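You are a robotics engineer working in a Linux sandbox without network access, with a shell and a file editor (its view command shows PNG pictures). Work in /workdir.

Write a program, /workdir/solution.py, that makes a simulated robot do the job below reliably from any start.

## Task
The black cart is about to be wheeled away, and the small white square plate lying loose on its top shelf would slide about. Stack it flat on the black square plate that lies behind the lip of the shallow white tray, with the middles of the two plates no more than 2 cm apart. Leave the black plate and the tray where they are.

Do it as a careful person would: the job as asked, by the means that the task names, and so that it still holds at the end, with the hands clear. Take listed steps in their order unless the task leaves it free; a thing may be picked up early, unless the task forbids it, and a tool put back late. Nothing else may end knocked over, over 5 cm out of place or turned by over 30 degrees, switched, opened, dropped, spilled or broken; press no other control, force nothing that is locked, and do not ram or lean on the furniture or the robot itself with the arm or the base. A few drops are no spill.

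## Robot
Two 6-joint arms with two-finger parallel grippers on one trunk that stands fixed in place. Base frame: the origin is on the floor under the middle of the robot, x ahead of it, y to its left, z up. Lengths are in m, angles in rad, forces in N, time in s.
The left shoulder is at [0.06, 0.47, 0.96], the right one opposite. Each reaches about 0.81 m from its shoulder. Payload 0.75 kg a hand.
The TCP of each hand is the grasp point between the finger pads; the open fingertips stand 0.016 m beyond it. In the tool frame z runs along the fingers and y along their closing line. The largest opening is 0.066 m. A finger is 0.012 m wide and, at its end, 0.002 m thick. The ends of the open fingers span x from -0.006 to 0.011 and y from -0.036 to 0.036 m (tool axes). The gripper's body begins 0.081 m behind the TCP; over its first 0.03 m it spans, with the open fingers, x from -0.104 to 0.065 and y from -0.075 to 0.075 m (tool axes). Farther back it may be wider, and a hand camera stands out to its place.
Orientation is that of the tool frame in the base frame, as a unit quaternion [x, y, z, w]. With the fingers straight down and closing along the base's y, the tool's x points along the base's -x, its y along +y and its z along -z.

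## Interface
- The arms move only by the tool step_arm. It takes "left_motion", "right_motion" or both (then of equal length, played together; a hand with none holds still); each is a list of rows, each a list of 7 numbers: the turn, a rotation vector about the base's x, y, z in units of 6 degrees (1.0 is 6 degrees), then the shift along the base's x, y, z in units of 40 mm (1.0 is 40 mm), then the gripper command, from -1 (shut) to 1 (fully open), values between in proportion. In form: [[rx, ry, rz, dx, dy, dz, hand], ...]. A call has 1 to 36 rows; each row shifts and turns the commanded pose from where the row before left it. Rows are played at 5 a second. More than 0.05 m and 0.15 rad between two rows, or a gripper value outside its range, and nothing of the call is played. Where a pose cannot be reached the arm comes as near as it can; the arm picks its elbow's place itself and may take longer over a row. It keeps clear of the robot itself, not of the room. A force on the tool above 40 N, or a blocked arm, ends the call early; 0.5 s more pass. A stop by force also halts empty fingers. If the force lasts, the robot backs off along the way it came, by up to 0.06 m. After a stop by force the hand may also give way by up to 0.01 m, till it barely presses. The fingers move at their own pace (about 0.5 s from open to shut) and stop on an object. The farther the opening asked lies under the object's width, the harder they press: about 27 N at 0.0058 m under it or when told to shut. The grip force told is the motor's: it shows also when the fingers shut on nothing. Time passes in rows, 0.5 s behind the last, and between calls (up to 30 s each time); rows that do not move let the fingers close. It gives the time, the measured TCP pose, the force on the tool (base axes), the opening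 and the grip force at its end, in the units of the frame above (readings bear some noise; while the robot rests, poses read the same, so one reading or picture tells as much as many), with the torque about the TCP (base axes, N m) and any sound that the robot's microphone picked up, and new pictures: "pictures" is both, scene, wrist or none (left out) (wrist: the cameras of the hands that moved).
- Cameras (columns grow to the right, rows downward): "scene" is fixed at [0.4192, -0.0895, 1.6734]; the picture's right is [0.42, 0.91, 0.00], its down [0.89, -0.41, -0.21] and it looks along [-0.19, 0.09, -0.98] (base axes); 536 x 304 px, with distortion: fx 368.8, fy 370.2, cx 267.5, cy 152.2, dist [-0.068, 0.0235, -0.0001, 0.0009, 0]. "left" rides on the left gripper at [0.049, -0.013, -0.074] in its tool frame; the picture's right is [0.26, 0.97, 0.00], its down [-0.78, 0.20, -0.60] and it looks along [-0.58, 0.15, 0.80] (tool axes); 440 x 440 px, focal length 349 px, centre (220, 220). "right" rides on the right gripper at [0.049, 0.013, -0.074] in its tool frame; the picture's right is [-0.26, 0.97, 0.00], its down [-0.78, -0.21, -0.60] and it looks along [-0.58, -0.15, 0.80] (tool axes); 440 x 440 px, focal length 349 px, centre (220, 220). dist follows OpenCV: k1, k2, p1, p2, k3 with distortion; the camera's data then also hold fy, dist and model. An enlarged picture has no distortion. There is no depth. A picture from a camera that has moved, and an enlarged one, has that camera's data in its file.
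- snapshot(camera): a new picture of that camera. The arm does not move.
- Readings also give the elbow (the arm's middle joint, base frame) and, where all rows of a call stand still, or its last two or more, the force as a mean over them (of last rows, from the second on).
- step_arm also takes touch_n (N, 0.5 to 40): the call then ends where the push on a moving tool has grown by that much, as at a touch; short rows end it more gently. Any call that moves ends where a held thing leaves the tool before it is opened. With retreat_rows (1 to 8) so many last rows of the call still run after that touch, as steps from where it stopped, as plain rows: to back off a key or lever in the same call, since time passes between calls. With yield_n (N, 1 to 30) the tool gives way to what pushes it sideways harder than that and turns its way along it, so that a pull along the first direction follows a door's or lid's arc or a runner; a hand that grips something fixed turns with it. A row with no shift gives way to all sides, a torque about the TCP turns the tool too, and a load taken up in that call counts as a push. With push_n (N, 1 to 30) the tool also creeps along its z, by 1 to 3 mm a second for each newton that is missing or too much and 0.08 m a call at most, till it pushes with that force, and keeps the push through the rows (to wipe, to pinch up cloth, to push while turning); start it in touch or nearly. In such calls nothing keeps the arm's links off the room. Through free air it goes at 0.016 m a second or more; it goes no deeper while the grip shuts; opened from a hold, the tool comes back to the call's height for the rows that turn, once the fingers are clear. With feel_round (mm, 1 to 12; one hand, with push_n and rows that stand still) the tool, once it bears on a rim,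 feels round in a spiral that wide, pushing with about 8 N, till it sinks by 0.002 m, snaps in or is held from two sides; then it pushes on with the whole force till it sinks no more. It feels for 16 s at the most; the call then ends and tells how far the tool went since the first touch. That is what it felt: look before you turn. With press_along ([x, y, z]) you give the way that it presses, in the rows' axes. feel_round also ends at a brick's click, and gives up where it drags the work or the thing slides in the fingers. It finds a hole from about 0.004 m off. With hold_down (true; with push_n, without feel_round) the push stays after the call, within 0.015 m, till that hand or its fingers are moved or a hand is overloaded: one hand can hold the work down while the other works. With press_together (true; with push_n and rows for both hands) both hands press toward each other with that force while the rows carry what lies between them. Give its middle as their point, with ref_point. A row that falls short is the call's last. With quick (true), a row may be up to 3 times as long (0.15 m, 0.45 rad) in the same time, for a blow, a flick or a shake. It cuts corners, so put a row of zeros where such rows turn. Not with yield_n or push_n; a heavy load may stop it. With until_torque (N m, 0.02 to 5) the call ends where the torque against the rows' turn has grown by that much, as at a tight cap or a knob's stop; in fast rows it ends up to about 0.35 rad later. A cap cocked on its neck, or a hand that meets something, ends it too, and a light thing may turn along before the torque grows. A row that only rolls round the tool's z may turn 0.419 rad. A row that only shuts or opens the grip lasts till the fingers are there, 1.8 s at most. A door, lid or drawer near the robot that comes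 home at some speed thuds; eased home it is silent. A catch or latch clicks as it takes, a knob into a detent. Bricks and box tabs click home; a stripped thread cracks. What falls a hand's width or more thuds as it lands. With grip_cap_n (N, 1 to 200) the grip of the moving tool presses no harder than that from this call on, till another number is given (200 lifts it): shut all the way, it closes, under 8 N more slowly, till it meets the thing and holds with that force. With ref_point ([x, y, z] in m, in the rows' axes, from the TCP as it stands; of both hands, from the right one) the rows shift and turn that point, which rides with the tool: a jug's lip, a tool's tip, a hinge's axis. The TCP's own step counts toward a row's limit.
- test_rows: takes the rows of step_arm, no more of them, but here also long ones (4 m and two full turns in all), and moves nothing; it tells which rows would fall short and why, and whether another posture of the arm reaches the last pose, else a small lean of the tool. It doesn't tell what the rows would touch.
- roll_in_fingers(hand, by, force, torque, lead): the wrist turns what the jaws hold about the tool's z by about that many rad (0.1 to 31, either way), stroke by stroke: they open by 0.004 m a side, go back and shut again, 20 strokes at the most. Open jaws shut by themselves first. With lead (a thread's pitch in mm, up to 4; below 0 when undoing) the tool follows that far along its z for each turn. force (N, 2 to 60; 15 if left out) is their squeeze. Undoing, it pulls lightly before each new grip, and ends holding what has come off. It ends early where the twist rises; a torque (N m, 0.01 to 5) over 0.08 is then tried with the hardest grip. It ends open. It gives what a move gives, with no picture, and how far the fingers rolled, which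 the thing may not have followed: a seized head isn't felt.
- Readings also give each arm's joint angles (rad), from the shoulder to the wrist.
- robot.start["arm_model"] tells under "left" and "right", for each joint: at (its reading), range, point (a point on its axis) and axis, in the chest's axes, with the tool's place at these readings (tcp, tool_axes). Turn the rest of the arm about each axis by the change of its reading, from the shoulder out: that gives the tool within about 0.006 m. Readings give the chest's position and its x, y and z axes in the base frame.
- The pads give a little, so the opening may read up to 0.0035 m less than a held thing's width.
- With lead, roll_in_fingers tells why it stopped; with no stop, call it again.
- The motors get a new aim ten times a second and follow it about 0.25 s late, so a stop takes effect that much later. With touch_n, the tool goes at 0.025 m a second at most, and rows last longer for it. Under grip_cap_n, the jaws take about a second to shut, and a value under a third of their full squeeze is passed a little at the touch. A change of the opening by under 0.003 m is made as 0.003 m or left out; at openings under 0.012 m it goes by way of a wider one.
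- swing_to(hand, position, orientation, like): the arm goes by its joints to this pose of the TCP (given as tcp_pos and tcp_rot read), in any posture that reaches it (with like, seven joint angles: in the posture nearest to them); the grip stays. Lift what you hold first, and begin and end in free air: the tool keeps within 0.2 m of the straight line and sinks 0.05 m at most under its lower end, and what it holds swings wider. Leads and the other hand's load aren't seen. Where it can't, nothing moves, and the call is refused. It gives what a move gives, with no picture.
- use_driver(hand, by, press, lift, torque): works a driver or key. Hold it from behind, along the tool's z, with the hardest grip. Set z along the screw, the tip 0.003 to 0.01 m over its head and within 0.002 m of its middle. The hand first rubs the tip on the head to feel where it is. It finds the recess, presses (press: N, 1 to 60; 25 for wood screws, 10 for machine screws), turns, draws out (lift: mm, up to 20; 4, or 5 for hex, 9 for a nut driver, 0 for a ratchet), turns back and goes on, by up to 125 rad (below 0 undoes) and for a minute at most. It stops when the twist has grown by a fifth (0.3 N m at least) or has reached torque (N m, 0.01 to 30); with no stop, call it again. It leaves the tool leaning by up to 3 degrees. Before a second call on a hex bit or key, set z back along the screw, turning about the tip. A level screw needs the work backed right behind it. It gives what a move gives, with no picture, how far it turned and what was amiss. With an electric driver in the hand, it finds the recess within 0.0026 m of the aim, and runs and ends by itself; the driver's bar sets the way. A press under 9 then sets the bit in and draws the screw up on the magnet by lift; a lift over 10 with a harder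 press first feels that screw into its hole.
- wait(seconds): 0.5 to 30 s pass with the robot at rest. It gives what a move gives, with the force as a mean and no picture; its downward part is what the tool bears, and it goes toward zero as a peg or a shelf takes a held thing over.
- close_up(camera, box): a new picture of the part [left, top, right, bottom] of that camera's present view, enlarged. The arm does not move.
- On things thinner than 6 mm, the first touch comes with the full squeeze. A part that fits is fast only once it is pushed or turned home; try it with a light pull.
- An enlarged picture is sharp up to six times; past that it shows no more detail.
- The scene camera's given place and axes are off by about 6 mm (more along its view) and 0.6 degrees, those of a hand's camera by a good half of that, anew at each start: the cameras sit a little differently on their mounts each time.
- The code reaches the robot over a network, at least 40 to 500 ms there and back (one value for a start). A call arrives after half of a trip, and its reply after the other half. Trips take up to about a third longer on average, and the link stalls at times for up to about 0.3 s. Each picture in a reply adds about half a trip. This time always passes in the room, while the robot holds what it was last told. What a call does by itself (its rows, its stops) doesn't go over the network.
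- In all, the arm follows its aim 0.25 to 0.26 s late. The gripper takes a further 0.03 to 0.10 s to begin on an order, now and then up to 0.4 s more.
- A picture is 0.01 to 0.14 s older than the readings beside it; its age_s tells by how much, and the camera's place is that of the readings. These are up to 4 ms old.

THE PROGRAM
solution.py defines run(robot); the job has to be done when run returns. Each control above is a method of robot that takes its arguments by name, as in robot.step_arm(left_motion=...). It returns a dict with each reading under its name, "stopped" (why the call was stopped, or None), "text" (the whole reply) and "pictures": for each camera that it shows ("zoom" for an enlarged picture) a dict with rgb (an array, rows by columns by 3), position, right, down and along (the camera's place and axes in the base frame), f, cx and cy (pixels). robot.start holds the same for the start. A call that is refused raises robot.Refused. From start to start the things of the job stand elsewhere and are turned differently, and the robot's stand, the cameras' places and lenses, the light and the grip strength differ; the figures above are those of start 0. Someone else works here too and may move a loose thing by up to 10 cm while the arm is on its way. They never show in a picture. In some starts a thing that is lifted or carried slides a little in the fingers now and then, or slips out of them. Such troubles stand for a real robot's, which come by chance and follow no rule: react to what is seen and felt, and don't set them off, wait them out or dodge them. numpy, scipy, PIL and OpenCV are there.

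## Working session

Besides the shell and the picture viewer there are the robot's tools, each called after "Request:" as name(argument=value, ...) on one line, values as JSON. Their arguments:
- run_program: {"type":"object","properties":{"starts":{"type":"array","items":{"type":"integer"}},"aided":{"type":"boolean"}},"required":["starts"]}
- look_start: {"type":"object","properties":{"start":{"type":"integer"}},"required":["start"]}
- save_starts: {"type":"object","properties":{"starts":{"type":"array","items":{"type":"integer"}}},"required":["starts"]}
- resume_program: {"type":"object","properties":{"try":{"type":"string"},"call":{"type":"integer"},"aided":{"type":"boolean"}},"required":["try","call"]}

Start 0 reads:
clock: 0.0
left_tcp_pos: [0.2769, 0.086, 1.0542]
left_tcp_rot: [0.0, 1.0, 0.005, -0.003]
left_contact_force: [-0.3, 0.3, -0.3]
left_moment: [-0.03, -0.03, 0.0]
left_width: 0.066
left_gripper_force: 0.1
left_joint angles: [1.056, 0.297, 0.0, 1.192, 0.002, 1.665, 1.056]
left_elbow: [0.131, 0.344, 1.2299]
right_tcp_pos: [0.3711, -0.1919, 1.0129]
right_tcp_rot: [-0.001, 1.0, -0.005, -0.006]
right_contact_force: [0.6, 0.0, -0.3]
right_moment: [0.02, -0.05, 0.02]
right_width: 0.066
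right_gripper_force: 0.1
right_joint angles: [0.73, 0.213, 0.0, 1.45, 0.0, 1.494, 0.726]
right_elbow: [0.1511, -0.3891, 1.241]
chest position: [-0.0002, 0.0001, 0.9601]
chest axes: [[1.0, 0.0, 0.0], [0.0, 1.0, 0.0], [0.0, 0.0, 1.0]]
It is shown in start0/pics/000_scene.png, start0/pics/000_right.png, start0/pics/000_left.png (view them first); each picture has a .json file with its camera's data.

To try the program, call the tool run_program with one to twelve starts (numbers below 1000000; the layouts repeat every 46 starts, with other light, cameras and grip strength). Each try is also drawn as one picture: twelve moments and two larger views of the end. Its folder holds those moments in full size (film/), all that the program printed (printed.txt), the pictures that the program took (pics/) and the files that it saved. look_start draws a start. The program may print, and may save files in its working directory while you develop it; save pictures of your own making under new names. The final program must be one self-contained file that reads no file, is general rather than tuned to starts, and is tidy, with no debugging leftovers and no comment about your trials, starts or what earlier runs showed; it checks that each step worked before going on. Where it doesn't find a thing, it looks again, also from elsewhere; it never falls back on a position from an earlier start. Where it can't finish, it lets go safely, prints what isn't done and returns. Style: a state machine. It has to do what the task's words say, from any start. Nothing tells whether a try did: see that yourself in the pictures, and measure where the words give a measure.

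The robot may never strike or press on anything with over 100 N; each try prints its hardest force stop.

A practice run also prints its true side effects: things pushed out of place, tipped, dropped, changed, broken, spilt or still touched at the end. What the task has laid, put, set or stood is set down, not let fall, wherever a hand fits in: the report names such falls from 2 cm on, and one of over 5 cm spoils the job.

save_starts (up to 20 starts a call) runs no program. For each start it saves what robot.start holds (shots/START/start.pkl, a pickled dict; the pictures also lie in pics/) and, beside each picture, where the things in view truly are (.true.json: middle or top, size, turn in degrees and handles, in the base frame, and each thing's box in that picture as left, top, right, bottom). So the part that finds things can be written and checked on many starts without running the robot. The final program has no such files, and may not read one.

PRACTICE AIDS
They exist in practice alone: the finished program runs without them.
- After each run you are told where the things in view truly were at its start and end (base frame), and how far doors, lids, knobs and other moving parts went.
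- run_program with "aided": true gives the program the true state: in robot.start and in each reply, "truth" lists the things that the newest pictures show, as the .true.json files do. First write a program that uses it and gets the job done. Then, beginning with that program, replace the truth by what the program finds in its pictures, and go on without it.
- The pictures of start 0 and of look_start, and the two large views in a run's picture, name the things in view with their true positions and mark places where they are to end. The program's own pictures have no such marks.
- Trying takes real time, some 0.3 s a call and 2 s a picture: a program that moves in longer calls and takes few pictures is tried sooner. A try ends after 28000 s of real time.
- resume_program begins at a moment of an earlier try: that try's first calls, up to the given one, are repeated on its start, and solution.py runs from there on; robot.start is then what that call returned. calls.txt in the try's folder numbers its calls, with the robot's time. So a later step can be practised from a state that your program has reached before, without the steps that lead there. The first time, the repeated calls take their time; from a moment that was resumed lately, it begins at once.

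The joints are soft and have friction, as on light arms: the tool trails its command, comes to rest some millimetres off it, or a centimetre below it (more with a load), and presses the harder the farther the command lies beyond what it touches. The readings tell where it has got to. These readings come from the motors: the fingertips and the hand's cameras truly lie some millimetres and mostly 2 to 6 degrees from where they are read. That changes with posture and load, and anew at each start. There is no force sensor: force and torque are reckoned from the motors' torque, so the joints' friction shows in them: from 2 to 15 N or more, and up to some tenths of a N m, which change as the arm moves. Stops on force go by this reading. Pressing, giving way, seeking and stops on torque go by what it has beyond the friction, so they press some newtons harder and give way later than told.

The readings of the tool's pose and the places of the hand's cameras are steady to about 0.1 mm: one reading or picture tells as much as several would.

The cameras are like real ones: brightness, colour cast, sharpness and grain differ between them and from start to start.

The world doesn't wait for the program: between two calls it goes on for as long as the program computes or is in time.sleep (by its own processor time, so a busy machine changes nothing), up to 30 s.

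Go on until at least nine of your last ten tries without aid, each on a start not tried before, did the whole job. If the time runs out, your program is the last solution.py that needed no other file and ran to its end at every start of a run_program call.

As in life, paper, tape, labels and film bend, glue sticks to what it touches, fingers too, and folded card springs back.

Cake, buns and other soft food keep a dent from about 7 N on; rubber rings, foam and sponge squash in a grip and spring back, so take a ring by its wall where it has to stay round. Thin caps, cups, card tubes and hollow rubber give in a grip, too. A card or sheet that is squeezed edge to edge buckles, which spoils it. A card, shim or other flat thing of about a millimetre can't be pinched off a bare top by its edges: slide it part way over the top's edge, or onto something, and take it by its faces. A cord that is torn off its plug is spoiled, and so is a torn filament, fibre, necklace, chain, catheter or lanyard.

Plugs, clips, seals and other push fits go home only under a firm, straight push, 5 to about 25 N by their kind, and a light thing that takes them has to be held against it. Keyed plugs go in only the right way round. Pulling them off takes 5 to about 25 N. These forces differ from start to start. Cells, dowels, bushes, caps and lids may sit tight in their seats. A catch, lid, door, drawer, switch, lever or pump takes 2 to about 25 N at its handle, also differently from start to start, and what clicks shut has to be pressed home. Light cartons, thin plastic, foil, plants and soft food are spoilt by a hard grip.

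```bash
cd /workdir; ls -laR . | head -60; cat start0/pics/*.json; nproc; free -g; python3 -V
```

```text
.:
total 16
drwxr-xr-x  4 agent agent 4096 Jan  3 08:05 .
drwxr-xr-x 22 root  root  4096 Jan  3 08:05 ..
drwxr-xr-x  2 agent agent 4096 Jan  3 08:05 pics
drwxr-xr-x  3 agent agent 4096 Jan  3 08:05 start0

./pics:
total 8
drwxr-xr-x 2 agent agent 4096 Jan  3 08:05 .
drwxr-xr-x 4 agent agent 4096 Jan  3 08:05 ..

./start0:
total 12
drwxr-xr-x 3 agent agent 4096 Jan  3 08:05 .
drwxr-xr-x 4 agent agent 4096 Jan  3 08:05 ..
drwxr-xr-x 2 agent agent 4096 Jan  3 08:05 pics

./start0/pics:
total 636
drwxr-xr-x 2 agent agent   4096 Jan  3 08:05 .
drwxr-xr-x 3 agent agent   4096 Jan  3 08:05 ..
-rw-r--r-- 1 agent agent    196 Jan  1  1970 000_left.json
-rw-r--r-- 1 agent agent 197710 Jan  1  1970 000_left.png
-rw-r--r-- 1 agent agent    199 Jan  1  1970 000_right.json
-rw-r--r-- 1 agent agent 225275 Jan  1  1970 000_right.png
-rw-r--r-- 1 agent agent    276 Jan  1  1970 000_scene.json
-rw-r--r-- 1 agent agent 202338 Jan  1  1970 000_scene.png
{"position": [0.2275, 0.0714, 1.1278], "right": [-0.2546, 0.967, 0.012], "down": [0.7795, 0.1978, 0.5944], "along": [0.5723, 0.1606, -0.8041], "f": 349.0, "cx": 220.0, "cy": 220.0, "age_s": 0.038}{"position": [0.3228, -0.1794, 1.0877], "right": [0.2549, 0.9669, -0.013], "down": [0.7826, -0.1984, 0.5901], "along": [0.568, -0.1606, -0.8072], "f": 349.0, "cx": 220.0, "cy": 220.0, "age_s": 0.029}{"position": [0.4192, -0.0895, 1.6734], "right": [0.4203, 0.9074, 0.0], "down": [0.8862, -0.4105, -0.2148], "along": [-0.1949, 0.0903, -0.9767], "f": 368.8, "cx": 267.5, "cy": 152.2, "fy": 370.2, "dist": [-0.068, 0.0235, -0.0001, 0.0009, 0], "model": "radial", "age_s": 0.027}2
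               total        used        free      shared  buff/cache   available
Mem:               3           0           3           0           0           3
Swap:              0           0           0
Python 3.13.15
```

View /workdir/start0/pics/000_scene.png

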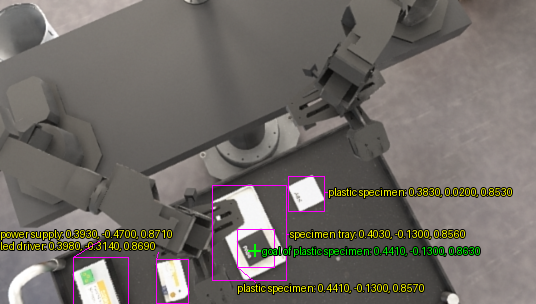

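View /workdir/start0/pics/000_right.png

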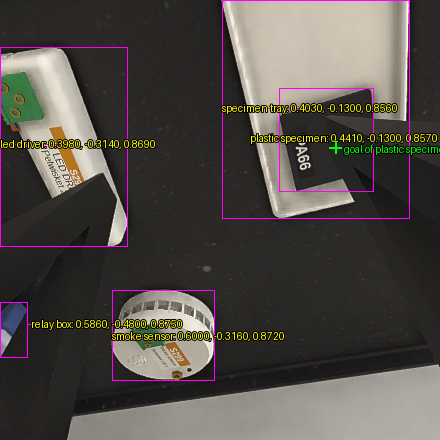

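View /workdir/start0/pics/000_left.png

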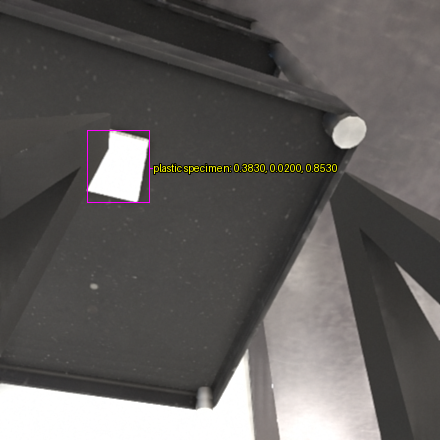

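Request:
save_starts(starts=[0,1,2,3,4,5,6,7,8,9,10,11,12,13,14,15,16,17,18,19])

```text
shots/0: start.pkl, pics/000_scene.true.json, pics/000_right.true.json, pics/000_left.true.json
shots/1: start.pkl, pics/000_scene.true.json, pics/000_right.true.json, pics/000_left.true.json
shots/2: start.pkl, pics/000_scene.true.json, pics/000_right.true.json, pics/000_left.true.json
shots/3: start.pkl, pics/000_scene.true.json, pics/000_right.true.json, pics/000_left.true.json
shots/4: start.pkl, pics/000_scene.true.json, pics/000_right.true.json, pics/000_left.true.json
shots/5: start.pkl, pics/000_scene.true.json, pics/000_right.true.json, pics/000_left.true.json
shots/6: start.pkl, pics/000_scene.true.json, pics/000_right.true.json, pics/000_left.true.json
shots/7: start.pkl, pics/000_scene.true.json, pics/000_right.true.json, pics/000_left.true.json
shots/8: start.pkl, pics/000_scene.true.json, pics/000_right.true.json, pics/000_left.true.json
shots/9: start.pkl, pics/000_scene.true.json, pics/000_right.true.json, pics/000_left.true.json
shots/10: start.pkl, pics/000_scene.true.json, pics/000_right.true.json, pics/000_left.true.json
shots/11: start.pkl, pics/000_scene.true.json, pics/000_right.true.json, pics/000_left.true.json
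shots/12: start.pkl, pics/000_scene.true.json, pics/000_right.true.json, pics/000_left.true.json
shots/13: start.pkl, pics/000_scene.true.json, pics/000_right.true.json, pics/000_left.true.json
shots/14: start.pkl, pics/000_scene.true.json, pics/000_right.true.json, pics/000_left.true.json
shots/15: start.pkl, pics/000_scene.true.json, pics/000_right.true.json, pics/000_left.true.json
shots/16: start.pkl, pics/000_scene.true.json, pics/000_right.true.json, pics/000_left.true.json
shots/17: start.pkl, pics/000_scene.true.json, pics/000_right.true.json, pics/000_left.true.json
shots/18: start.pkl, pics/000_scene.true.json, pics/000_right.true.json, pics/000_left.true.json
shots/19: start.pkl, pics/000_scene.true.json, pics/000_right.true.json, pics/000_left.true.json
```

Request:
look_start(start=1)

```text
clock: 0.0
left_tcp_pos: [0.3949, 0.4706, 1.0357]
left_tcp_rot: [0.001, 1.0, -0.001, -0.006]
left_contact_force: [-1.7, 0.7, -0.8]
left_moment: [-0.01, -0.03, 0.0]
left_width: 0.0659
left_gripper_force: 0.1
left_joint angles: [-0.002, -0.068, 0.0, 1.733, 0.002, 1.491, -0.005]
left_elbow: [0.099, 0.47, 1.263]
right_tcp_pos: [0.3668, -0.4304, 1.1384]
right_tcp_rot: [0.0, 1.0, -0.002, -0.004]
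right_contact_force: [-0.4, 0.5, -0.8]
right_moment: [-0.02, -0.01, 0.02]
right_width: 0.0659
right_gripper_force: 0.0
right_joint angles: [0.131, -0.129, 0.0, 1.454, -0.003, 1.827, 0.129]
right_elbow: [0.0801, -0.4669, 1.265]
chest position: [0.0, 0.0001, 0.9602]
chest axes: [[1.0, 0.0, 0.0], [0.0, 1.0, 0.0], [0.0, 0.0, 1.0]]
pictures: runs/002_start1/pics/000_scene.png, runs/002_start1/pics/000_right.png, runs/002_start1/pics/000_left.png
```

Request:
save_starts(starts=[20,21,22,23,24,25,26,27,28,29,30,31,32,33,34,35])

```text
shots/20: start.pkl, pics/000_scene.true.json, pics/000_right.true.json, pics/000_left.true.json
shots/21: start.pkl, pics/000_scene.true.json, pics/000_right.true.json, pics/000_left.true.json
shots/22: start.pkl, pics/000_scene.true.json, pics/000_right.true.json, pics/000_left.true.json
shots/23: start.pkl, pics/000_scene.true.json, pics/000_right.true.json, pics/000_left.true.json
shots/24: start.pkl, pics/000_scene.true.json, pics/000_right.true.json, pics/000_left.true.json
shots/25: start.pkl, pics/000_scene.true.json, pics/000_right.true.json, pics/000_left.true.json
shots/26: start.pkl, pics/000_scene.true.json, pics/000_right.true.json, pics/000_left.true.json
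shots/27: start.pkl, pics/000_scene.true.json, pics/000_right.true.json, pics/000_left.true.json
shots/28: start.pkl, pics/000_scene.true.json, pics/000_right.true.json, pics/000_left.true.json
shots/29: start.pkl, pics/000_scene.true.json, pics/000_right.true.json, pics/000_left.true.json
shots/30: start.pkl, pics/000_scene.true.json, pics/000_right.true.json, pics/000_left.true.json
shots/31: start.pkl, pics/000_scene.true.json, pics/000_right.true.json, pics/000_left.true.json
shots/32: start.pkl, pics/000_scene.true.json, pics/000_right.true.json, pics/000_left.true.json
shots/33: start.pkl, pics/000_scene.true.json, pics/000_right.true.json, pics/000_left.true.json
shots/34: start.pkl, pics/000_scene.true.json, pics/000_right.true.json, pics/000_left.true.json
shots/35: start.pkl, pics/000_scene.true.json, pics/000_right.true.json, pics/000_left.true.json
```

```bash
cd /workdir; ls shots/0 shots/0/pics; cat shots/0/pics/000_scene.true.json; echo; cat shots/0/pics/000_left.true.json; echo; python3 -c "
import pickle,numpy as np
s=pickle.load(open('shots/0/start.pkl','rb'))
def p(d,i=0):
    for k,v in d.items():
        if isinstance(v,dict): print(' '*i,k); p(v,i+2)
        elif isinstance(v,np.ndarray) and v.size>20: print(' '*i,k,v.shape,v.dtype)
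        else: print(' '*i,k,repr(v))
p(s)
"; pip list 2>/dev/null
```

```text
shots/0:
pics
start.pkl

shots/0/pics:
000_left.json
000_left.png
000_left.true.json
000_right.json
000_right.png
000_right.true.json
000_scene.json
000_scene.png
000_scene.true.json
{"time_s": 0.0, "things": [{"name": "plastic specimen", "centre": [0.383, 0.02, 0.853], "size": [0.06, 0.06, 0.006], "yaw": 0.0, "tilt": 0, "foot_top_z": [0.85, 0.856], "box": [288, 176, 324, 211]}, {"name": "plastic specimen", "centre": [0.441, -0.13, 0.857], "size": [0.06, 0.06, 0.006], "yaw": 2.0, "tilt": 0, "foot_top_z": [0.854, 0.86], "box": [237, 229, 274, 267]}, {"name": "specimen tray", "centre": [0.403, -0.13, 0.856], "size": [0.18, 0.1, 0.012], "yaw": 0.0, "tilt": 0, "foot_top_z": [0.85, 0.862], "box": [212, 185, 286, 280]}, {"name": "led driver", "centre": [0.398, -0.314, 0.869], "size": [0.14, 0.05, 0.039], "yaw": -8.0, "tilt": 0, "foot_top_z": [0.85, 0.889], "box": [156, 259, 188, 303]}, {"name": "smoke sensor", "centre": [0.6, -0.316, 0.872], "size": [0.1, 0.1, 0.045], "yaw": 3.0, "tilt": 0, "foot_top_z": [0.85, 0.895]}, {"name": "power supply", "centre": [0.393, -0.47, 0.871], "size": [0.13, 0.085, 0.043], "yaw": -2.0, "tilt": 0, "foot_top_z": [0.85, 0.893], "box": [73, 257, 128, 309]}, {"name": "relay box", "centre": [0.586, -0.48, 0.875], "size": [0.115, 0.065, 0.05], "yaw": 0.0, "tilt": 0, "foot_top_z": [0.85, 0.9]}]}
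{"time_s": 0.0, "things": [{"name": "plastic specimen", "centre": [0.383, 0.02, 0.853], "size": [0.06, 0.06, 0.006], "yaw": 0.0, "tilt": 0, "foot_top_z": [0.85, 0.856], "box": [87, 130, 149, 202]}, {"name": "plastic specimen", "centre": [0.441, -0.13, 0.857], "size": [0.06, 0.06, 0.006], "yaw": 2.0, "tilt": 0, "foot_top_z": [0.854, 0.86]}, {"name": "specimen tray", "centre": [0.403, -0.13, 0.856], "size": [0.18, 0.1, 0.012], "yaw": 0.0, "tilt": 0, "foot_top_z": [0.85, 0.862]}, {"name": "led driver", "centre": [0.398, -0.314, 0.869], "size": [0.14, 0.05, 0.039], "yaw": -8.0, "tilt": 0, "foot_top_z": [0.85, 0.889]}, {"name": "smoke sensor", "centre": [0.6, -0.316, 0.872], "size": [0.1, 0.1, 0.045], "yaw": 3.0, "tilt": 0, "foot_top_z": [0.85, 0.895]}, {"name": "power supply", "centre": [0.393, -0.47, 0.871], "size": [0.13, 0.085, 0.043], "yaw": -2.0, "tilt": 0, "foot_top_z": [0.85, 0.893]}, {"name": "relay box", "centre": [0.586, -0.48, 0.875], "size": [0.115, 0.065, 0.05], "yaw": 0.0, "tilt": 0, "foot_top_z": [0.85, 0.9]}]}
 stopped None
 text 'clock: 0.0\nleft_tcp_pos: [0.2769, 0.086, 1.0542]\nleft_tcp_rot: [0.0, 1.0, 0.005, -0.003]\nleft_contact_force: [-0.3, 0.3, -0.3]\nleft_moment: [-0.03, -0.03, 0.0]\nleft_width: 0.066\nleft_gripper_force: 0.1\nleft_joint angles: [1.056, 0.297, 0.0, 1.192, 0.002, 1.665, 1.056]\nleft_elbow: [0.131, 0.344, 1.2299]\nright_tcp_pos: [0.3711, -0.1919, 1.0129]\nright_tcp_rot: [-0.001, 1.0, -0.005, -0.006]\nright_contact_force: [0.6, 0.0, -0.3]\nright_moment: [0.02, -0.05, 0.02]\nright_width: 0.066\nright_gripper_force: 0.1\nright_joint angles: [0.73, 0.213, 0.0, 1.45, 0.0, 1.494, 0.726]\nright_elbow: [0.1511, -0.3891, 1.241]\nchest position: [-0.0002, 0.0001, 0.9601]\nchest axes: [[1.0, 0.0, 0.0], [0.0, 1.0, 0.0], [0.0, 0.0, 1.0]]'
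 clock 0.0
 left_tcp_pos [0.2769, 0.086, 1.0542]
 left_tcp_rot [0.0, 1.0, 0.005, -0.003]
 left_contact_force [-0.3, 0.3, -0.3]
 left_moment [-0.03, -0.03, 0.0]
 left_width 0.066
 left_gripper_force 0.1
 left_joint angles [1.056, 0.297, 0.0, 1.192, 0.002, 1.665, 1.056]
 left_elbow [0.131, 0.344, 1.2299]
 right_tcp_pos [0.3711, -0.1919, 1.0129]
 right_tcp_rot [-0.001, 1.0, -0.005, -0.006]
 right_contact_force [0.6, 0.0, -0.3]
 right_moment [0.02, -0.05, 0.02]
 right_width 0.066
 right_gripper_force 0.1
 right_joint angles [0.73, 0.213, 0.0, 1.45, 0.0, 1.494, 0.726]
 right_elbow [0.1511, -0.3891, 1.241]
 chest position [-0.0002, 0.0001, 0.9601]
 chest axes [[1.0, 0.0, 0.0], [0.0, 1.0, 0.0], [0.0, 0.0, 1.0]]
 pictures
   scene
     position array([ 0.4192, -0.0895,  1.6734])
     right array([0.4203, 0.9074, 0.    ])
     down array([ 0.8862, -0.4105, -0.2148])
     along array([-0.1949,  0.0903, -0.9767])
     f 368.8
     cx 267.5
     cy 152.2
     fy 370.2
     dist array([-0.068 ,  0.0235, -0.0001,  0.0009,  0.    ])
     model 'radial'
     age_s 0.027
     rgb (304, 536, 3) uint8
   right
     position array([ 0.3228, -0.1794,  1.0877])
     right array([ 0.2549,  0.9669, -0.013 ])
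     down array([ 0.7826, -0.1984,  0.5901])
     along array([ 0.568 , -0.1606, -0.8072])
     f 349.0
     cx 220.0
     cy 220.0
     age_s 0.029
     rgb (440, 440, 3) uint8
   left
     position array([0.2275, 0.0714, 1.1278])
     right array([-0.2546,  0.967 ,  0.012 ])
     down array([0.7795, 0.1978, 0.5944])
     along array([ 0.5723,  0.1606, -0.8041])
     f 349.0
     cx 220.0
     cy 220.0
     age_s 0.038
     rgb (440, 440, 3) uint8
 arm_model
   left
     at [1.05662, 0.29636, 0.00017, 1.19293, 0.00105, 1.66557, 1.05558]
     range [[-3.05433, 3.05433], [-1.81514, 1.22173], [0.0, 0.0], [0.03491, 3.10669], [-3.05433, 3.05433], [-1.8326, 2.19911], [-3.05433, 3.05433]]
     point [[0.06, 0.47, -0.0481], [0.06, 0.47, 0.0], [0.06, 0.47, 0.0], [0.1311, 0.3441, 0.2695], [0.2292, 0.1706, 0.2858], [0.2782, 0.0838, 0.2939], [0.2774, 0.0849, 0.1892]]
     axis [[0.0, 0.0, -1.0], [0.8707, 0.4919, 0.0], [0.0, 0.0, 0.0], [0.8707, 0.4919, 0.0], [-0.4902, 0.8678, -0.0814], [0.8707, 0.4918, -0.0011], [0.0074, -0.0109, 0.9999]]
     slides [False, False, False, False, False, False, False]
     tcp [0.2768, 0.086, 0.0942]
     tool_axes [[-1.0, 0.0002, 0.0066], [0.0003, 0.9999, 0.0109], [-0.0066, 0.0109, -0.9999]]
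   right
     at [0.72937, 0.21328, 0.0, 1.45019, 0.0007, 1.49453, 0.72641]
     range [[-3.05433, 3.05433], [-1.81514, 1.22173], [0.0, 0.0], [0.03491, 3.10669], [-3.05433, 3.05433], [-1.8326, 2.19911], [-3.05433, 3.05433]]
     point [[0.06, -0.47, -0.048], [0.06, -0.47, 0.0], [0.06, -0.47, 0.0], [0.1508, -0.3889, 0.2806], [0.2992, -0.2562, 0.2621], [0.3735, -0.1898, 0.2528], [0.3721, -0.1909, 0.1481]]
     axis [[0.0, 0.0, 1.0], [-0.6664, 0.7456, 0.0], [0.0, 0.0, 0.0], [-0.6664, 0.7456, 0.0], [0.7424, 0.6635, -0.0927], [-0.6663, 0.7457, 0.0007], [-0.0128, -0.0105, -0.9999]]
     slides [False, False, False, False, False, False, False]
     tcp [0.371, -0.1919, 0.0531]
     tool_axes [[-0.9999, -0.0021, 0.0121], [-0.0022, 0.9999, -0.0105], [-0.012, -0.0105, -0.9999]]
```

```bash
cd /workdir; mkdir -p dev; cat > dev/lst.py <<'E'
import json,pickle,glob,numpy as np
for i in range(36):
    th={}
    for c in ['scene','left','right']:
        for t in json.load(open(f'shots/{i}/pics/000_{c}.true.json'))['things']:
            th[(t['name'],tuple(t['centre']))]=t
    s=pickle.load(open(f'shots/{i}/start.pkl','rb'))
    sc=s['pictures']['scene']
    print(i,'chest',s['chest position'],'cam',sc['position'],sc['along'],sc['rgb'].shape,sc['f'],'L',s['left_tcp_pos'],'R',s['right_tcp_pos'], s['arm_model']['left']['point'][1])
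    for k,t in th.items():
        if 'specimen' in k[0]: print('    ',t['name'],t['centre'],t['size'],t['yaw'],t['foot_top_z'])
    print('      others',[ (k[0],k[1][:2]) for k in th if 'specimen' not in k[0]])
E
python3 dev/lst.py
python3 -c "
import pickle,numpy as np,cv2
for k in range(3):
    ims=[]
    for i in range(k*12,k*12+12):
        s=pickle.load(open(f'shots/{i}/start.pkl','rb'))
        im=cv2.resize(s['pictures']['scene']['rgb'][:,:,::-1],(536,304)); cv2.putText(im,str(i),(5,25),0,0.9,(0,0,255),2); ims.append(im)
    cv2.imwrite(f'dev/sc{k}.png',np.vstack([np.hstack(ims[j*3:j*3+3]) for j in range(4)]))
"
```

```text
0 chest [-0.0002, 0.0001, 0.9601] cam [ 0.4192 -0.0895  1.6734] [-0.1949  0.0903 -0.9767] (304, 536, 3) 368.8 L [0.2769, 0.086, 1.0542] R [0.3711, -0.1919, 1.0129] [0.06, 0.47, 0.0]
     plastic specimen [0.383, 0.02, 0.853] [0.06, 0.06, 0.006] 0.0 [0.85, 0.856]
     plastic specimen [0.441, -0.13, 0.857] [0.06, 0.06, 0.006] 2.0 [0.854, 0.86]
     specimen tray [0.403, -0.13, 0.856] [0.18, 0.1, 0.012] 0.0 [0.85, 0.862]
      others [('led driver', (0.398, -0.314)), ('smoke sensor', (0.6, -0.316)), ('power supply', (0.393, -0.47)), ('relay box', (0.586, -0.48))]
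1 chest [0.0, 0.0001, 0.9602] cam [-0.0188 -0.0106  1.8409] [ 0.4231  0.0015 -0.9061] (304, 536, 3) 369.8 L [0.3949, 0.4706, 1.0357] R [0.3668, -0.4304, 1.1384] [0.06, 0.47, 0.0]
     plastic specimen [0.4, -0.166, 0.853] [0.06, 0.06, 0.006] 0.0 [0.85, 0.856]
     plastic specimen [0.458, -0.316, 0.857] [0.06, 0.06, 0.006] 2.0 [0.854, 0.86]
     specimen tray [0.42, -0.316, 0.856] [0.18, 0.1, 0.012] 0.0 [0.85, 0.862]
      others [('led driver', (0.415, -0.5)), ('power supply', (0.41, -0.656)), ('smoke sensor', (0.617, -0.502)), ('relay box', (0.603, -0.666))]
2 chest [0.0001, 0.0002, 0.96] cam [0.4847 0.0527 1.6506] [-0.2745 -0.1373 -0.9517] (304, 536, 3) 381.3 L [0.3456, 0.077, 1.0115] R [0.3067, -0.177, 1.1133] [0.06, 0.47, 0.0]
     plastic specimen [0.374, 0.02, 0.853] [0.06, 0.06, 0.006] 0.0 [0.85, 0.856]
     plastic specimen [0.432, -0.13, 0.857] [0.06, 0.06, 0.006] 2.0 [0.854, 0.86]
     specimen tray [0.394, -0.13, 0.856] [0.18, 0.1, 0.012] 0.0 [0.85, 0.862]
      others [('led driver', (0.389, -0.314)), ('power supply', (0.384, -0.47)), ('smoke sensor', (0.591, -0.316))]
3 chest [-0.0, 0.0001, 0.9601] cam [0.1317 0.2137 1.6514] [ 0.2231 -0.2753 -0.9351] (304, 536, 3) 381.3 L [0.3609, 0.2122, 1.0634] R [0.2855, -0.0523, 1.0573] [0.06, 0.47, 0.0]
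     plastic specimen [0.35, 0.145, 0.853] [0.06, 0.06, 0.006] 0.0 [0.85, 0.856]
     plastic specimen [0.408, -0.005, 0.857] [0.06, 0.06, 0.006] 2.0 [0.854, 0.86]
     specimen tray [0.37, -0.005, 0.856] [0.18, 0.1, 0.012] 0.0 [0.85, 0.862]
      others [('led driver', (0.365, -0.189)), ('power supply', (0.36, -0.345)), ('smoke sensor', (0.567, -0.191)), ('relay box', (0.553, -0.355))]
4 chest [0.0001, -0.0001, 0.9602] cam [0.803  0.2773 2.2055] [-0.3064 -0.0272 -0.9515] (304, 536, 3) 381.3 L [0.35, 0.6885, 1.0068] R [0.3151, -0.162, 1.0941] [0.06, 0.47, 0.0]
     plastic specimen [0.511, 0.02, 0.853] [0.06, 0.06, 0.006] 0.0 [0.85, 0.856]
     plastic specimen [0.569, -0.13, 0.857] [0.06, 0.06, 0.006] 2.0 [0.854, 0.86]
     specimen tray [0.531, -0.13, 0.856] [0.18, 0.1, 0.012] 0.0 [0.85, 0.862]
      others [('led driver', (0.526, -0.314)), ('power supply', (0.521, -0.47))]
5 chest [0.0003, 0.0, 0.9601] cam [0.1708 0.2772 1.6793] [ 0.2343 -0.2164 -0.9478] (304, 536, 3) 381.3 L [0.349, 0.3818, 1.1189] R [0.3517, -0.0372, 1.0117] [0.06, 0.47, 0.0]
     plastic specimen [0.35, 0.208, 0.853] [0.06, 0.06, 0.006] 0.0 [0.85, 0.856]
     plastic specimen [0.408, 0.058, 0.857] [0.06, 0.06, 0.006] 2.0 [0.854, 0.86]
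     specimen tray [0.37, 0.058, 0.856] [0.18, 0.1, 0.012] 0.0 [0.85, 0.862]
      others [('led driver', (0.365, -0.126)), ('smoke sensor', (0.567, -0.128)), ('power supply', (0.36, -0.282)), ('relay box', (0.553, -0.292))]
6 chest [-0.0001, -0.0, 0.9601] cam [0.0416 0.0809 1.64  ] [ 0.357  -0.1015 -0.9286] (304, 536, 3) 367.8 L [0.325, 0.1412, 1.0139] R [0.3336, -0.1192, 1.0481] [0.06, 0.47, 0.0]
     plastic specimen [0.339, 0.07, 0.853] [0.06, 0.06, 0.006] 0.0 [0.85, 0.856]
     plastic specimen [0.397, -0.08, 0.857] [0.06, 0.06, 0.006] 2.0 [0.854, 0.86]
     specimen tray [0.359, -0.08, 0.856] [0.18, 0.1, 0.012] 0.0 [0.85, 0.862]
      others [('led driver', (0.354, -0.264)), ('smoke sensor', (0.556, -0.266)), ('power supply', (0.349, -0.42)), ('relay box', (0.542, -0.43))]
7 chest [0.0001, -0.0001, 0.9599] cam [0.1333 0.0302 1.6513] [ 0.3013 -0.0136 -0.9534] (304, 536, 3) 381.3 L [0.3154, 0.1625, 1.0762] R [0.3293, -0.1302, 1.0136] [0.06, 0.47, 0.0]
     plastic specimen [0.4, 0.104, 0.853] [0.06, 0.06, 0.006] 0.0 [0.85, 0.856]
     plastic specimen [0.458, -0.046, 0.857] [0.06, 0.06, 0.006] 2.0 [0.854, 0.86]
     specimen tray [0.42, -0.046, 0.856] [0.18, 0.1, 0.012] 0.0 [0.85, 0.862]
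      others [('led driver', (0.415, -0.23)), ('power supply', (0.41, -0.386)), ('smoke sensor', (0.617, -0.232)), ('relay box', (0.603, -0.396))]
8 chest [0.0002, -0.0, 0.9599] cam [0.5952 0.0047 1.6797] [-0.1905 -0.0888 -0.9777] (304, 536, 3) 381.3 L [0.3294, 0.131, 1.0402] R [0.3181, -0.1555, 1.0451] [0.06, 0.47, 0.0]
     plastic specimen [0.564, 0.02, 0.853] [0.06, 0.06, 0.006] 0.0 [0.85, 0.856]
     plastic specimen [0.622, -0.13, 0.857] [0.06, 0.06, 0.006] 2.0 [0.854, 0.86]
     specimen tray [0.584, -0.13, 0.856] [0.18, 0.1, 0.012] 0.0 [0.85, 0.862]
      others [('led driver', (0.579, -0.314)), ('power supply', (0.574, -0.47))]
9 chest [0.0001, 0.0001, 0.9598] cam [ 0.6147 -0.1646  1.6354] [-0.3976 -0.0116 -0.9175] (304, 536, 3) 381.3 L [0.3543, 0.0126, 1.0117] R [0.3388, -0.3454, 1.0922] [0.06, 0.47, 0.0]
     plastic specimen [0.4, -0.134, 0.853] [0.06, 0.06, 0.006] 0.0 [0.85, 0.856]
     plastic specimen [0.458, -0.284, 0.857] [0.06, 0.06, 0.006] 2.0 [0.854, 0.86]
     specimen tray [0.42, -0.284, 0.856] [0.18, 0.1, 0.012] 0.0 [0.85, 0.862]
      others [('led driver', (0.415, -0.468)), ('power supply', (0.41, -0.624)), ('smoke sensor', (0.617, -0.47)), ('relay box', (0.603, -0.634))]
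10 chest [0.0, 0.0002, 0.9598] cam [0.492  0.0074 1.6548] [-0.288  -0.0239 -0.9573] (304, 536, 3) 381.3 L [0.3368, 0.1109, 1.0133] R [0.3271, -0.1342, 1.0131] [0.06, 0.47, 0.0]
     plastic specimen [0.376, 0.07, 0.853] [0.06, 0.06, 0.006] 0.0 [0.85, 0.856]
     plastic specimen [0.434, -0.08, 0.857] [0.06, 0.06, 0.006] 2.0 [0.854, 0.86]
     specimen tray [0.396, -0.08, 0.856] [0.18, 0.1, 0.012] 0.0 [0.85, 0.862]
      others [('led driver', (0.391, -0.264)), ('power supply', (0.386, -0.42)), ('smoke sensor', (0.593, -0.266)), ('relay box', (0.579, -0.43))]
11 chest [0.0, -0.0, 0.9598] cam [0.1551 0.1118 1.6587] [ 0.1749 -0.1905 -0.966 ] (304, 536, 3) 370.5 L [0.3374, 0.1085, 1.0125] R [0.3343, -0.1173, 1.012] [0.06, 0.47, 0.0]
     plastic specimen [0.347, 0.07, 0.853] [0.06, 0.06, 0.006] 0.0 [0.85, 0.856]
     plastic specimen [0.405, -0.08, 0.857] [0.06, 0.06, 0.006] 2.0 [0.854, 0.86]
     specimen tray [0.367, -0.08, 0.856] [0.18, 0.1, 0.012] 0.0 [0.85, 0.862]
      others [('led driver', (0.362, -0.264)), ('smoke sensor', (0.564, -0.266)), ('power supply', (0.357, -0.42))]
12 chest [-0.0, 0.0, 0.9601] cam [-0.0239  0.0937  1.6758] [ 0.4114 -0.1524 -0.8986] (304, 536, 3) 343.0 L [0.3285, 0.134, 1.0568] R [0.4007, -0.2368, 1.1434] [0.06, 0.47, 0.0]
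     plastic specimen [0.3, 0.039, 0.853] [0.06, 0.06, 0.006] 0.0 [0.85, 0.856]
     plastic specimen [0.358, -0.111, 0.857] [0.06, 0.06, 0.006] 2.0 [0.854, 0.86]
     specimen tray [0.32, -0.111, 0.856] [0.18, 0.1, 0.012] 0.0 [0.85, 0.862]
      others [('led driver', (0.315, -0.295)), ('smoke sensor', (0.517, -0.297)), ('power supply', (0.31, -0.451)), ('relay box', (0.503, -0.461))]
13 chest [-0.0001, 0.0001, 0.96] cam [ 0.5916 -0.2274  1.641 ] [-0.2542  0.2715 -0.9283] (304, 536, 3) 381.3 L [0.3344, 0.1154, 1.0125] R [0.3195, -0.1527, 1.0127] [0.06, 0.47, 0.0]
     plastic specimen [0.522, 0.02, 0.853] [0.06, 0.06, 0.006] 0.0 [0.85, 0.856]
     plastic specimen [0.58, -0.13, 0.857] [0.06, 0.06, 0.006] 2.0 [0.854, 0.86]
     specimen tray [0.542, -0.13, 0.856] [0.18, 0.1, 0.012] 0.0 [0.85, 0.862]
      others [('led driver', (0.537, -0.314)), ('power supply', (0.532, -0.47))]
14 chest [0.0001, 0.0002, 0.9598] cam [ 0.3361 -0.0356  1.6798] [-0.1188  0.0657 -0.9907] (304, 536, 3) 370.7 L [0.3161, 0.159, 1.0548] R [0.3265, -0.1372, 1.013] [0.06, 0.47, 0.0]
     plastic specimen [0.35, 0.073, 0.853] [0.06, 0.06, 0.006] 0.0 [0.85, 0.856]
     plastic specimen [0.408, -0.077, 0.857] [0.06, 0.06, 0.006] 2.0 [0.854, 0.86]
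     specimen tray [0.37, -0.077, 0.856] [0.18, 0.1, 0.012] 0.0 [0.85, 0.862]
      others [('led driver', (0.365, -0.261)), ('smoke sensor', (0.567, -0.263)), ('power supply', (0.36, -0.417)), ('relay box', (0.553, -0.427))]
15 chest [-0.0001, 0.0001, 0.96] cam [ 0.3161 -0.0927  1.6832] [ 0.1855  0.0259 -0.9823] (304, 536, 3) 381.3 L [0.349, 0.0593, 1.0116] R [0.3911, -0.2954, 1.0781] [0.06, 0.47, 0.0]
     plastic specimen [0.513, -0.03, 0.853] [0.06, 0.06, 0.006] 0.0 [0.85, 0.856]
     plastic specimen [0.571, -0.18, 0.857] [0.06, 0.06, 0.006] 2.0 [0.854, 0.86]
     specimen tray [0.533, -0.18, 0.856] [0.18, 0.1, 0.012] 0.0 [0.85, 0.862]
      others [('led driver', (0.528, -0.364)), ('power supply', (0.523, -0.52)), ('smoke sensor', (0.73, -0.366)), ('relay box', (0.716, -0.53))]
16 chest [-0.0002, -0.0, 0.96] cam [0.2859 0.0197 1.6738] [ 0.1778 -0.0985 -0.9791] (304, 536, 3) 348.9 L [0.3375, 0.1091, 1.0361] R [0.3826, -0.2644, 1.0696] [0.06, 0.47, 0.0]
     plastic specimen [0.481, 0.02, 0.853] [0.06, 0.06, 0.006] 0.0 [0.85, 0.856]
     plastic specimen [0.539, -0.13, 0.857] [0.06, 0.06, 0.006] 2.0 [0.854, 0.86]
     specimen tray [0.501, -0.13, 0.856] [0.18, 0.1, 0.012] 0.0 [0.85, 0.862]
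      others [('led driver', (0.496, -0.314)), ('power supply', (0.491, -0.47)), ('smoke sensor', (0.698, -0.316)), ('relay box', (0.684, -0.48))]
17 chest [0.0, -0.0002, 0.9601] cam [ 0.4616 -0.0259  1.67  ] [-0.2115 -0.0232 -0.9771] (304, 536, 3) 381.3 L [0.2796, 0.0802, 1.0764] R [0.3105, -0.1715, 1.0781] [0.06, 0.47, 0.0]
     plastic specimen [0.4, 0.024, 0.853] [0.06, 0.06, 0.006] 0.0 [0.85, 0.856]
     plastic specimen [0.458, -0.126, 0.857] [0.06, 0.06, 0.006] 2.0 [0.854, 0.86]
     specimen tray [0.42, -0.126, 0.856] [0.18, 0.1, 0.012] 0.0 [0.85, 0.862]
      others [('led driver', (0.415, -0.31)), ('power supply', (0.41, -0.466)), ('smoke sensor', (0.617, -0.312))]
18 chest [0.0001, -0.0001, 0.9599] cam [0.3644 0.0653 1.6706] [-0.1615 -0.1057 -0.9812] (304, 536, 3) 381.3 L [0.2698, 0.1082, 1.0716] R [0.3262, -0.1379, 1.0576] [0.06, 0.47, 0.0]
     plastic specimen [0.342, 0.07, 0.853] [0.06, 0.06, 0.006] 0.0 [0.85, 0.856]
     plastic specimen [0.4, -0.08, 0.857] [0.06, 0.06, 0.006] 2.0 [0.854, 0.86]
     specimen tray [0.362, -0.08, 0.856] [0.18, 0.1, 0.012] 0.0 [0.85, 0.862]
      others [('led driver', (0.357, -0.264)), ('smoke sensor', (0.559, -0.266)), ('power supply', (0.352, -0.42)), ('relay box', (0.545, -0.43))]
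19 chest [0.0001, -0.0001, 0.9602] cam [ 0.3286 -0.0647  1.6785] [-0.0838  0.1054 -0.9909] (304, 536, 3) 381.3 L [0.2776, 0.0857, 1.0843] R [0.329, -0.1309, 1.0491] [0.06, 0.47, 0.0]
     plastic specimen [0.366, 0.07, 0.853] [0.06, 0.06, 0.006] 0.0 [0.85, 0.856]
     plastic specimen [0.424, -0.08, 0.857] [0.06, 0.06, 0.006] 2.0 [0.854, 0.86]
     specimen tray [0.386, -0.08, 0.856] [0.18, 0.1, 0.012] 0.0 [0.85, 0.862]
      others [('led driver', (0.381, -0.264)), ('smoke sensor', (0.583, -0.266)), ('relay box', (0.569, -0.43))]
20 chest [-0.0, 0.0002, 0.9601] cam [0.0739 0.1547 1.875 ] [ 0.3284 -0.0295 -0.9441] (304, 536, 3) 381.3 L [0.4008, 0.5955, 0.9999] R [0.3466, -0.3228, 1.0521] [0.06, 0.47, 0.0]
     plastic specimen [0.4, -0.104, 0.853] [0.06, 0.06, 0.006] 0.0 [0.85, 0.856]
     plastic specimen [0.458, -0.254, 0.857] [0.06, 0.06, 0.006] 2.0 [0.854, 0.86]
     specimen tray [0.42, -0.254, 0.856] [0.18, 0.1, 0.012] 0.0 [0.85, 0.862]
      others [('led driver', (0.415, -0.438)), ('power supply', (0.41, -0.594)), ('smoke sensor', (0.617, -0.44)), ('relay box', (0.603, -0.604))]
21 chest [0.0002, -0.0001, 0.9601] cam [0.7743 0.2822 1.8463] [-0.3643 -0.0263 -0.9309] (304, 536, 3) 381.3 L [0.3287, 0.7146, 1.0] R [0.3234, -0.1457, 1.0132] [0.06, 0.47, 0.0]
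     plastic specimen [0.533, 0.07, 0.853] [0.06, 0.06, 0.006] 0.0 [0.85, 0.856]
     plastic specimen [0.591, -0.08, 0.857] [0.06, 0.06, 0.006] 2.0 [0.854, 0.86]
     specimen tray [0.553, -0.08, 0.856] [0.18, 0.1, 0.012] 0.0 [0.85, 0.862]
      others [('led driver', (0.548, -0.264)), ('power supply', (0.543, -0.42))]
22 chest [0.0003, 0.0001, 0.9599] cam [0.3737 0.1088 1.6738] [-0.0923  0.0244 -0.9954] (304, 536, 3) 381.3 L [0.3429, 0.3342, 1.0465] R [0.3531, -0.0272, 1.012] [0.06, 0.47, 0.0]
     plastic specimen [0.4, 0.234, 0.853] [0.06, 0.06, 0.006] 0.0 [0.85, 0.856]
     plastic specimen [0.458, 0.084, 0.857] [0.06, 0.06, 0.006] 2.0 [0.854, 0.86]
     specimen tray [0.42, 0.084, 0.856] [0.18, 0.1, 0.012] 0.0 [0.85, 0.862]
      others [('led driver', (0.415, -0.1)), ('power supply', (0.41, -0.256)), ('smoke sensor', (0.617, -0.102)), ('relay box', (0.603, -0.266))]
23 chest [0.0001, 0.0001, 0.96] cam [0.0982 0.0959 1.6593] [ 0.1862 -0.2127 -0.9592] (304, 536, 3) 354.8 L [0.2806, 0.0763, 1.0486] R [0.3014, -0.1865, 1.1134] [0.06, 0.47, 0.0]
     plastic specimen [0.297, 0.02, 0.853] [0.06, 0.06, 0.006] 0.0 [0.85, 0.856]
     plastic specimen [0.355, -0.13, 0.857] [0.06, 0.06, 0.006] 2.0 [0.854, 0.86]
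     specimen tray [0.317, -0.13, 0.856] [0.18, 0.1, 0.012] 0.0 [0.85, 0.862]
      others [('led driver', (0.312, -0.314)), ('smoke sensor', (0.514, -0.316)), ('power supply', (0.307, -0.47)), ('relay box', (0.5, -0.48))]
24 chest [-0.0, -0.0, 0.9599] cam [0.1374 0.1044 1.6643] [ 0.2125  0.0142 -0.9771] (304, 536, 3) 381.3 L [0.3859, 0.2806, 1.0801] R [0.2826, -0.0643, 1.0753] [0.06, 0.47, 0.0]
     plastic specimen [0.35, 0.175, 0.853] [0.06, 0.06, 0.006] 0.0 [0.85, 0.856]
     plastic specimen [0.408, 0.025, 0.857] [0.06, 0.06, 0.006] 2.0 [0.854, 0.86]
     specimen tray [0.37, 0.025, 0.856] [0.18, 0.1, 0.012] 0.0 [0.85, 0.862]
      others [('led driver', (0.365, -0.159)), ('power supply', (0.36, -0.315)), ('smoke sensor', (0.567, -0.161)), ('relay box', (0.553, -0.325))]
25 chest [-0.0001, -0.0001, 0.9601] cam [0.7174 0.1556 1.8482] [-0.2825  0.0481 -0.958 ] (304, 536, 3) 381.3 L [0.3502, 0.6882, 1.0071] R [0.3684, -0.1979, 1.0349] [0.06, 0.47, 0.0]
     plastic specimen [0.493, 0.02, 0.853] [0.06, 0.06, 0.006] 0.0 [0.85, 0.856]
     plastic specimen [0.551, -0.13, 0.857] [0.06, 0.06, 0.006] 2.0 [0.854, 0.86]
     specimen tray [0.513, -0.13, 0.856] [0.18, 0.1, 0.012] 0.0 [0.85, 0.862]
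      others [('led driver', (0.508, -0.314)), ('power supply', (0.503, -0.47)), ('smoke sensor', (0.71, -0.316))]
26 chest [0.0002, -0.0001, 0.9601] cam [0.5263 0.1903 1.6274] [-0.2473 -0.33   -0.911 ] (304, 536, 3) 381.3 L [0.3353, 0.1142, 1.014] R [0.3123, -0.1678, 1.0946] [0.06, 0.47, 0.0]
     plastic specimen [0.439, 0.02, 0.853] [0.06, 0.06, 0.006] 0.0 [0.85, 0.856]
     plastic specimen [0.497, -0.13, 0.857] [0.06, 0.06, 0.006] 2.0 [0.854, 0.86]
     specimen tray [0.459, -0.13, 0.856] [0.18, 0.1, 0.012] 0.0 [0.85, 0.862]
      others [('led driver', (0.454, -0.314)), ('power supply', (0.449, -0.47)), ('smoke sensor', (0.656, -0.316))]
27 chest [-0.0002, 0.0001, 0.96] cam [ 0.0742 -0.3054  1.6536] [ 0.2932  0.3386 -0.8941] (304, 536, 3) 381.3 L [0.3512, 0.0453, 1.0111] R [0.3603, -0.2876, 1.0784] [0.06, 0.47, 0.0]
     plastic specimen [0.35, -0.013, 0.853] [0.06, 0.06, 0.006] 0.0 [0.85, 0.856]
     plastic specimen [0.408, -0.163, 0.857] [0.06, 0.06, 0.006] 2.0 [0.854, 0.86]
     specimen tray [0.37, -0.163, 0.856] [0.18, 0.1, 0.012] 0.0 [0.85, 0.862]
      others [('led driver', (0.365, -0.347)), ('power supply', (0.36, -0.503)), ('smoke sensor', (0.567, -0.349)), ('relay box', (0.553, -0.513))]
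28 chest [0.0, -0.0001, 0.9599] cam [0.5448 0.0345 1.6234] [-0.3962 -0.064  -0.9159] (304, 536, 3) 381.3 L [0.3369, 0.1102, 1.0455] R [0.2728, -0.0994, 1.0864] [0.06, 0.47, 0.0]
     plastic specimen [0.345, 0.07, 0.853] [0.06, 0.06, 0.006] 0.0 [0.85, 0.856]
     plastic specimen [0.403, -0.08, 0.857] [0.06, 0.06, 0.006] 2.0 [0.854, 0.86]
     specimen tray [0.365, -0.08, 0.856] [0.18, 0.1, 0.012] 0.0 [0.85, 0.862]
      others [('led driver', (0.36, -0.264)), ('power supply', (0.355, -0.42)), ('smoke sensor', (0.562, -0.266))]
29 chest [0.0, -0.0001, 0.9601] cam [ 0.4845 -0.0621  1.6678] [-0.2541  0.0186 -0.967 ] (304, 536, 3) 377.7 L [0.2837, 0.0588, 1.0591] R [0.3138, -0.1652, 1.0854] [0.06, 0.47, 0.0]
     plastic specimen [0.396, 0.02, 0.853] [0.06, 0.06, 0.006] 0.0 [0.85, 0.856]
     plastic specimen [0.454, -0.13, 0.857] [0.06, 0.06, 0.006] 2.0 [0.854, 0.86]
     specimen tray [0.416, -0.13, 0.856] [0.18, 0.1, 0.012] 0.0 [0.85, 0.862]
      others [('led driver', (0.411, -0.314)), ('power supply', (0.406, -0.47)), ('smoke sensor', (0.613, -0.316))]
30 chest [0.0, -0.0001, 0.9599] cam [0.5803 0.1428 1.6345] [-0.3665 -0.0461 -0.9293] (304, 536, 3) 381.3 L [0.3329, 0.2541, 1.0838] R [0.2859, -0.051, 1.0486] [0.06, 0.47, 0.0]
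     plastic specimen [0.4, 0.22, 0.853] [0.06, 0.06, 0.006] 0.0 [0.85, 0.856]
     plastic specimen [0.458, 0.07, 0.857] [0.06, 0.06, 0.006] 2.0 [0.854, 0.86]
     specimen tray [0.42, 0.07, 0.856] [0.18, 0.1, 0.012] 0.0 [0.85, 0.862]
      others [('led driver', (0.415, -0.114)), ('power supply', (0.41, -0.27)), ('smoke sensor', (0.617, -0.116)), ('relay box', (0.603, -0.28))]
31 chest [0.0, -0.0002, 0.9599] cam [ 0.0681 -0.2185  1.6395] [ 0.3283  0.284  -0.9009] (304, 536, 3) 381.3 L [0.3364, 0.1108, 1.0132] R [0.3435, -0.2398, 1.0979] [0.06, 0.47, 0.0]
     plastic specimen [0.35, 0.029, 0.853] [0.06, 0.06, 0.006] 0.0 [0.85, 0.856]
     plastic specimen [0.408, -0.121, 0.857] [0.06, 0.06, 0.006] 2.0 [0.854, 0.86]
     specimen tray [0.37, -0.121, 0.856] [0.18, 0.1, 0.012] 0.0 [0.85, 0.862]
      others [('led driver', (0.365, -0.305)), ('power supply', (0.36, -0.461)), ('smoke sensor', (0.567, -0.307)), ('relay box', (0.553, -0.471))]
32 chest [0.0002, 0.0001, 0.9601] cam [ 0.0727 -0.0813  1.6549] [ 0.3268 -0.0017 -0.9451] (304, 536, 3) 381.3 L [0.2839, 0.0601, 1.0754] R [0.3477, -0.2324, 1.0792] [0.06, 0.47, 0.0]
     plastic specimen [0.35, -0.033, 0.853] [0.06, 0.06, 0.006] 0.0 [0.85, 0.856]
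     plastic specimen [0.408, -0.183, 0.857] [0.06, 0.06, 0.006] 2.0 [0.854, 0.86]
     specimen tray [0.37, -0.183, 0.856] [0.18, 0.1, 0.012] 0.0 [0.85, 0.862]
      others [('led driver', (0.365, -0.367)), ('smoke sensor', (0.567, -0.369)), ('power supply', (0.36, -0.523)), ('relay box', (0.553, -0.533))]
33 chest [0.0, -0.0002, 0.9598] cam [ 0.6042 -0.2496  1.6454] [-0.2177  0.3607 -0.9069] (304, 536, 3) 381.3 L [0.2647, 0.12, 1.0703] R [0.3366, -0.11, 1.0437] [0.06, 0.47, 0.0]
     plastic specimen [0.569, 0.07, 0.853] [0.06, 0.06, 0.006] 0.0 [0.85, 0.856]
     plastic specimen [0.627, -0.08, 0.857] [0.06, 0.06, 0.006] 2.0 [0.854, 0.86]
     specimen tray [0.589, -0.08, 0.856] [0.18, 0.1, 0.012] 0.0 [0.85, 0.862]
      others [('led driver', (0.584, -0.264)), ('power supply', (0.579, -0.42))]
34 chest [-0.0002, 0.0001, 0.96] cam [0.474  0.1148 1.6413] [-0.2989 -0.1753 -0.938 ] (304, 536, 3) 381.3 L [0.2686, 0.1116, 1.0881] R [0.3343, -0.116, 1.013] [0.06, 0.47, 0.0]
     plastic specimen [0.35, 0.072, 0.853] [0.06, 0.06, 0.006] 0.0 [0.85, 0.856]
     plastic specimen [0.408, -0.078, 0.857] [0.06, 0.06, 0.006] 2.0 [0.854, 0.86]
     specimen tray [0.37, -0.078, 0.856] [0.18, 0.1, 0.012] 0.0 [0.85, 0.862]
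      others [('led driver', (0.365, -0.262)), ('smoke sensor', (0.567, -0.264)), ('power supply', (0.36, -0.418)), ('relay box', (0.553, -0.428))]
35 chest [0.0001, 0.0001, 0.9601] cam [ 0.1685 -0.0735  1.6695] [ 0.1657  0.1304 -0.9775] (304, 536, 3) 381.3 L [0.3257, 0.1392, 1.0131] R [0.3697, -0.1951, 1.0134] [0.06, 0.47, 0.0]
     plastic specimen [0.354, 0.07, 0.853] [0.06, 0.06, 0.006] 0.0 [0.85, 0.856]
     plastic specimen [0.412, -0.08, 0.857] [0.06, 0.06, 0.006] 2.0 [0.854, 0.86]
     specimen tray [0.374, -0.08, 0.856] [0.18, 0.1, 0.012] 0.0 [0.85, 0.862]
      others [('led driver', (0.369, -0.264)), ('smoke sensor', (0.571, -0.266)), ('power supply', (0.364, -0.42)), ('relay box', (0.557, -0.43))]
```

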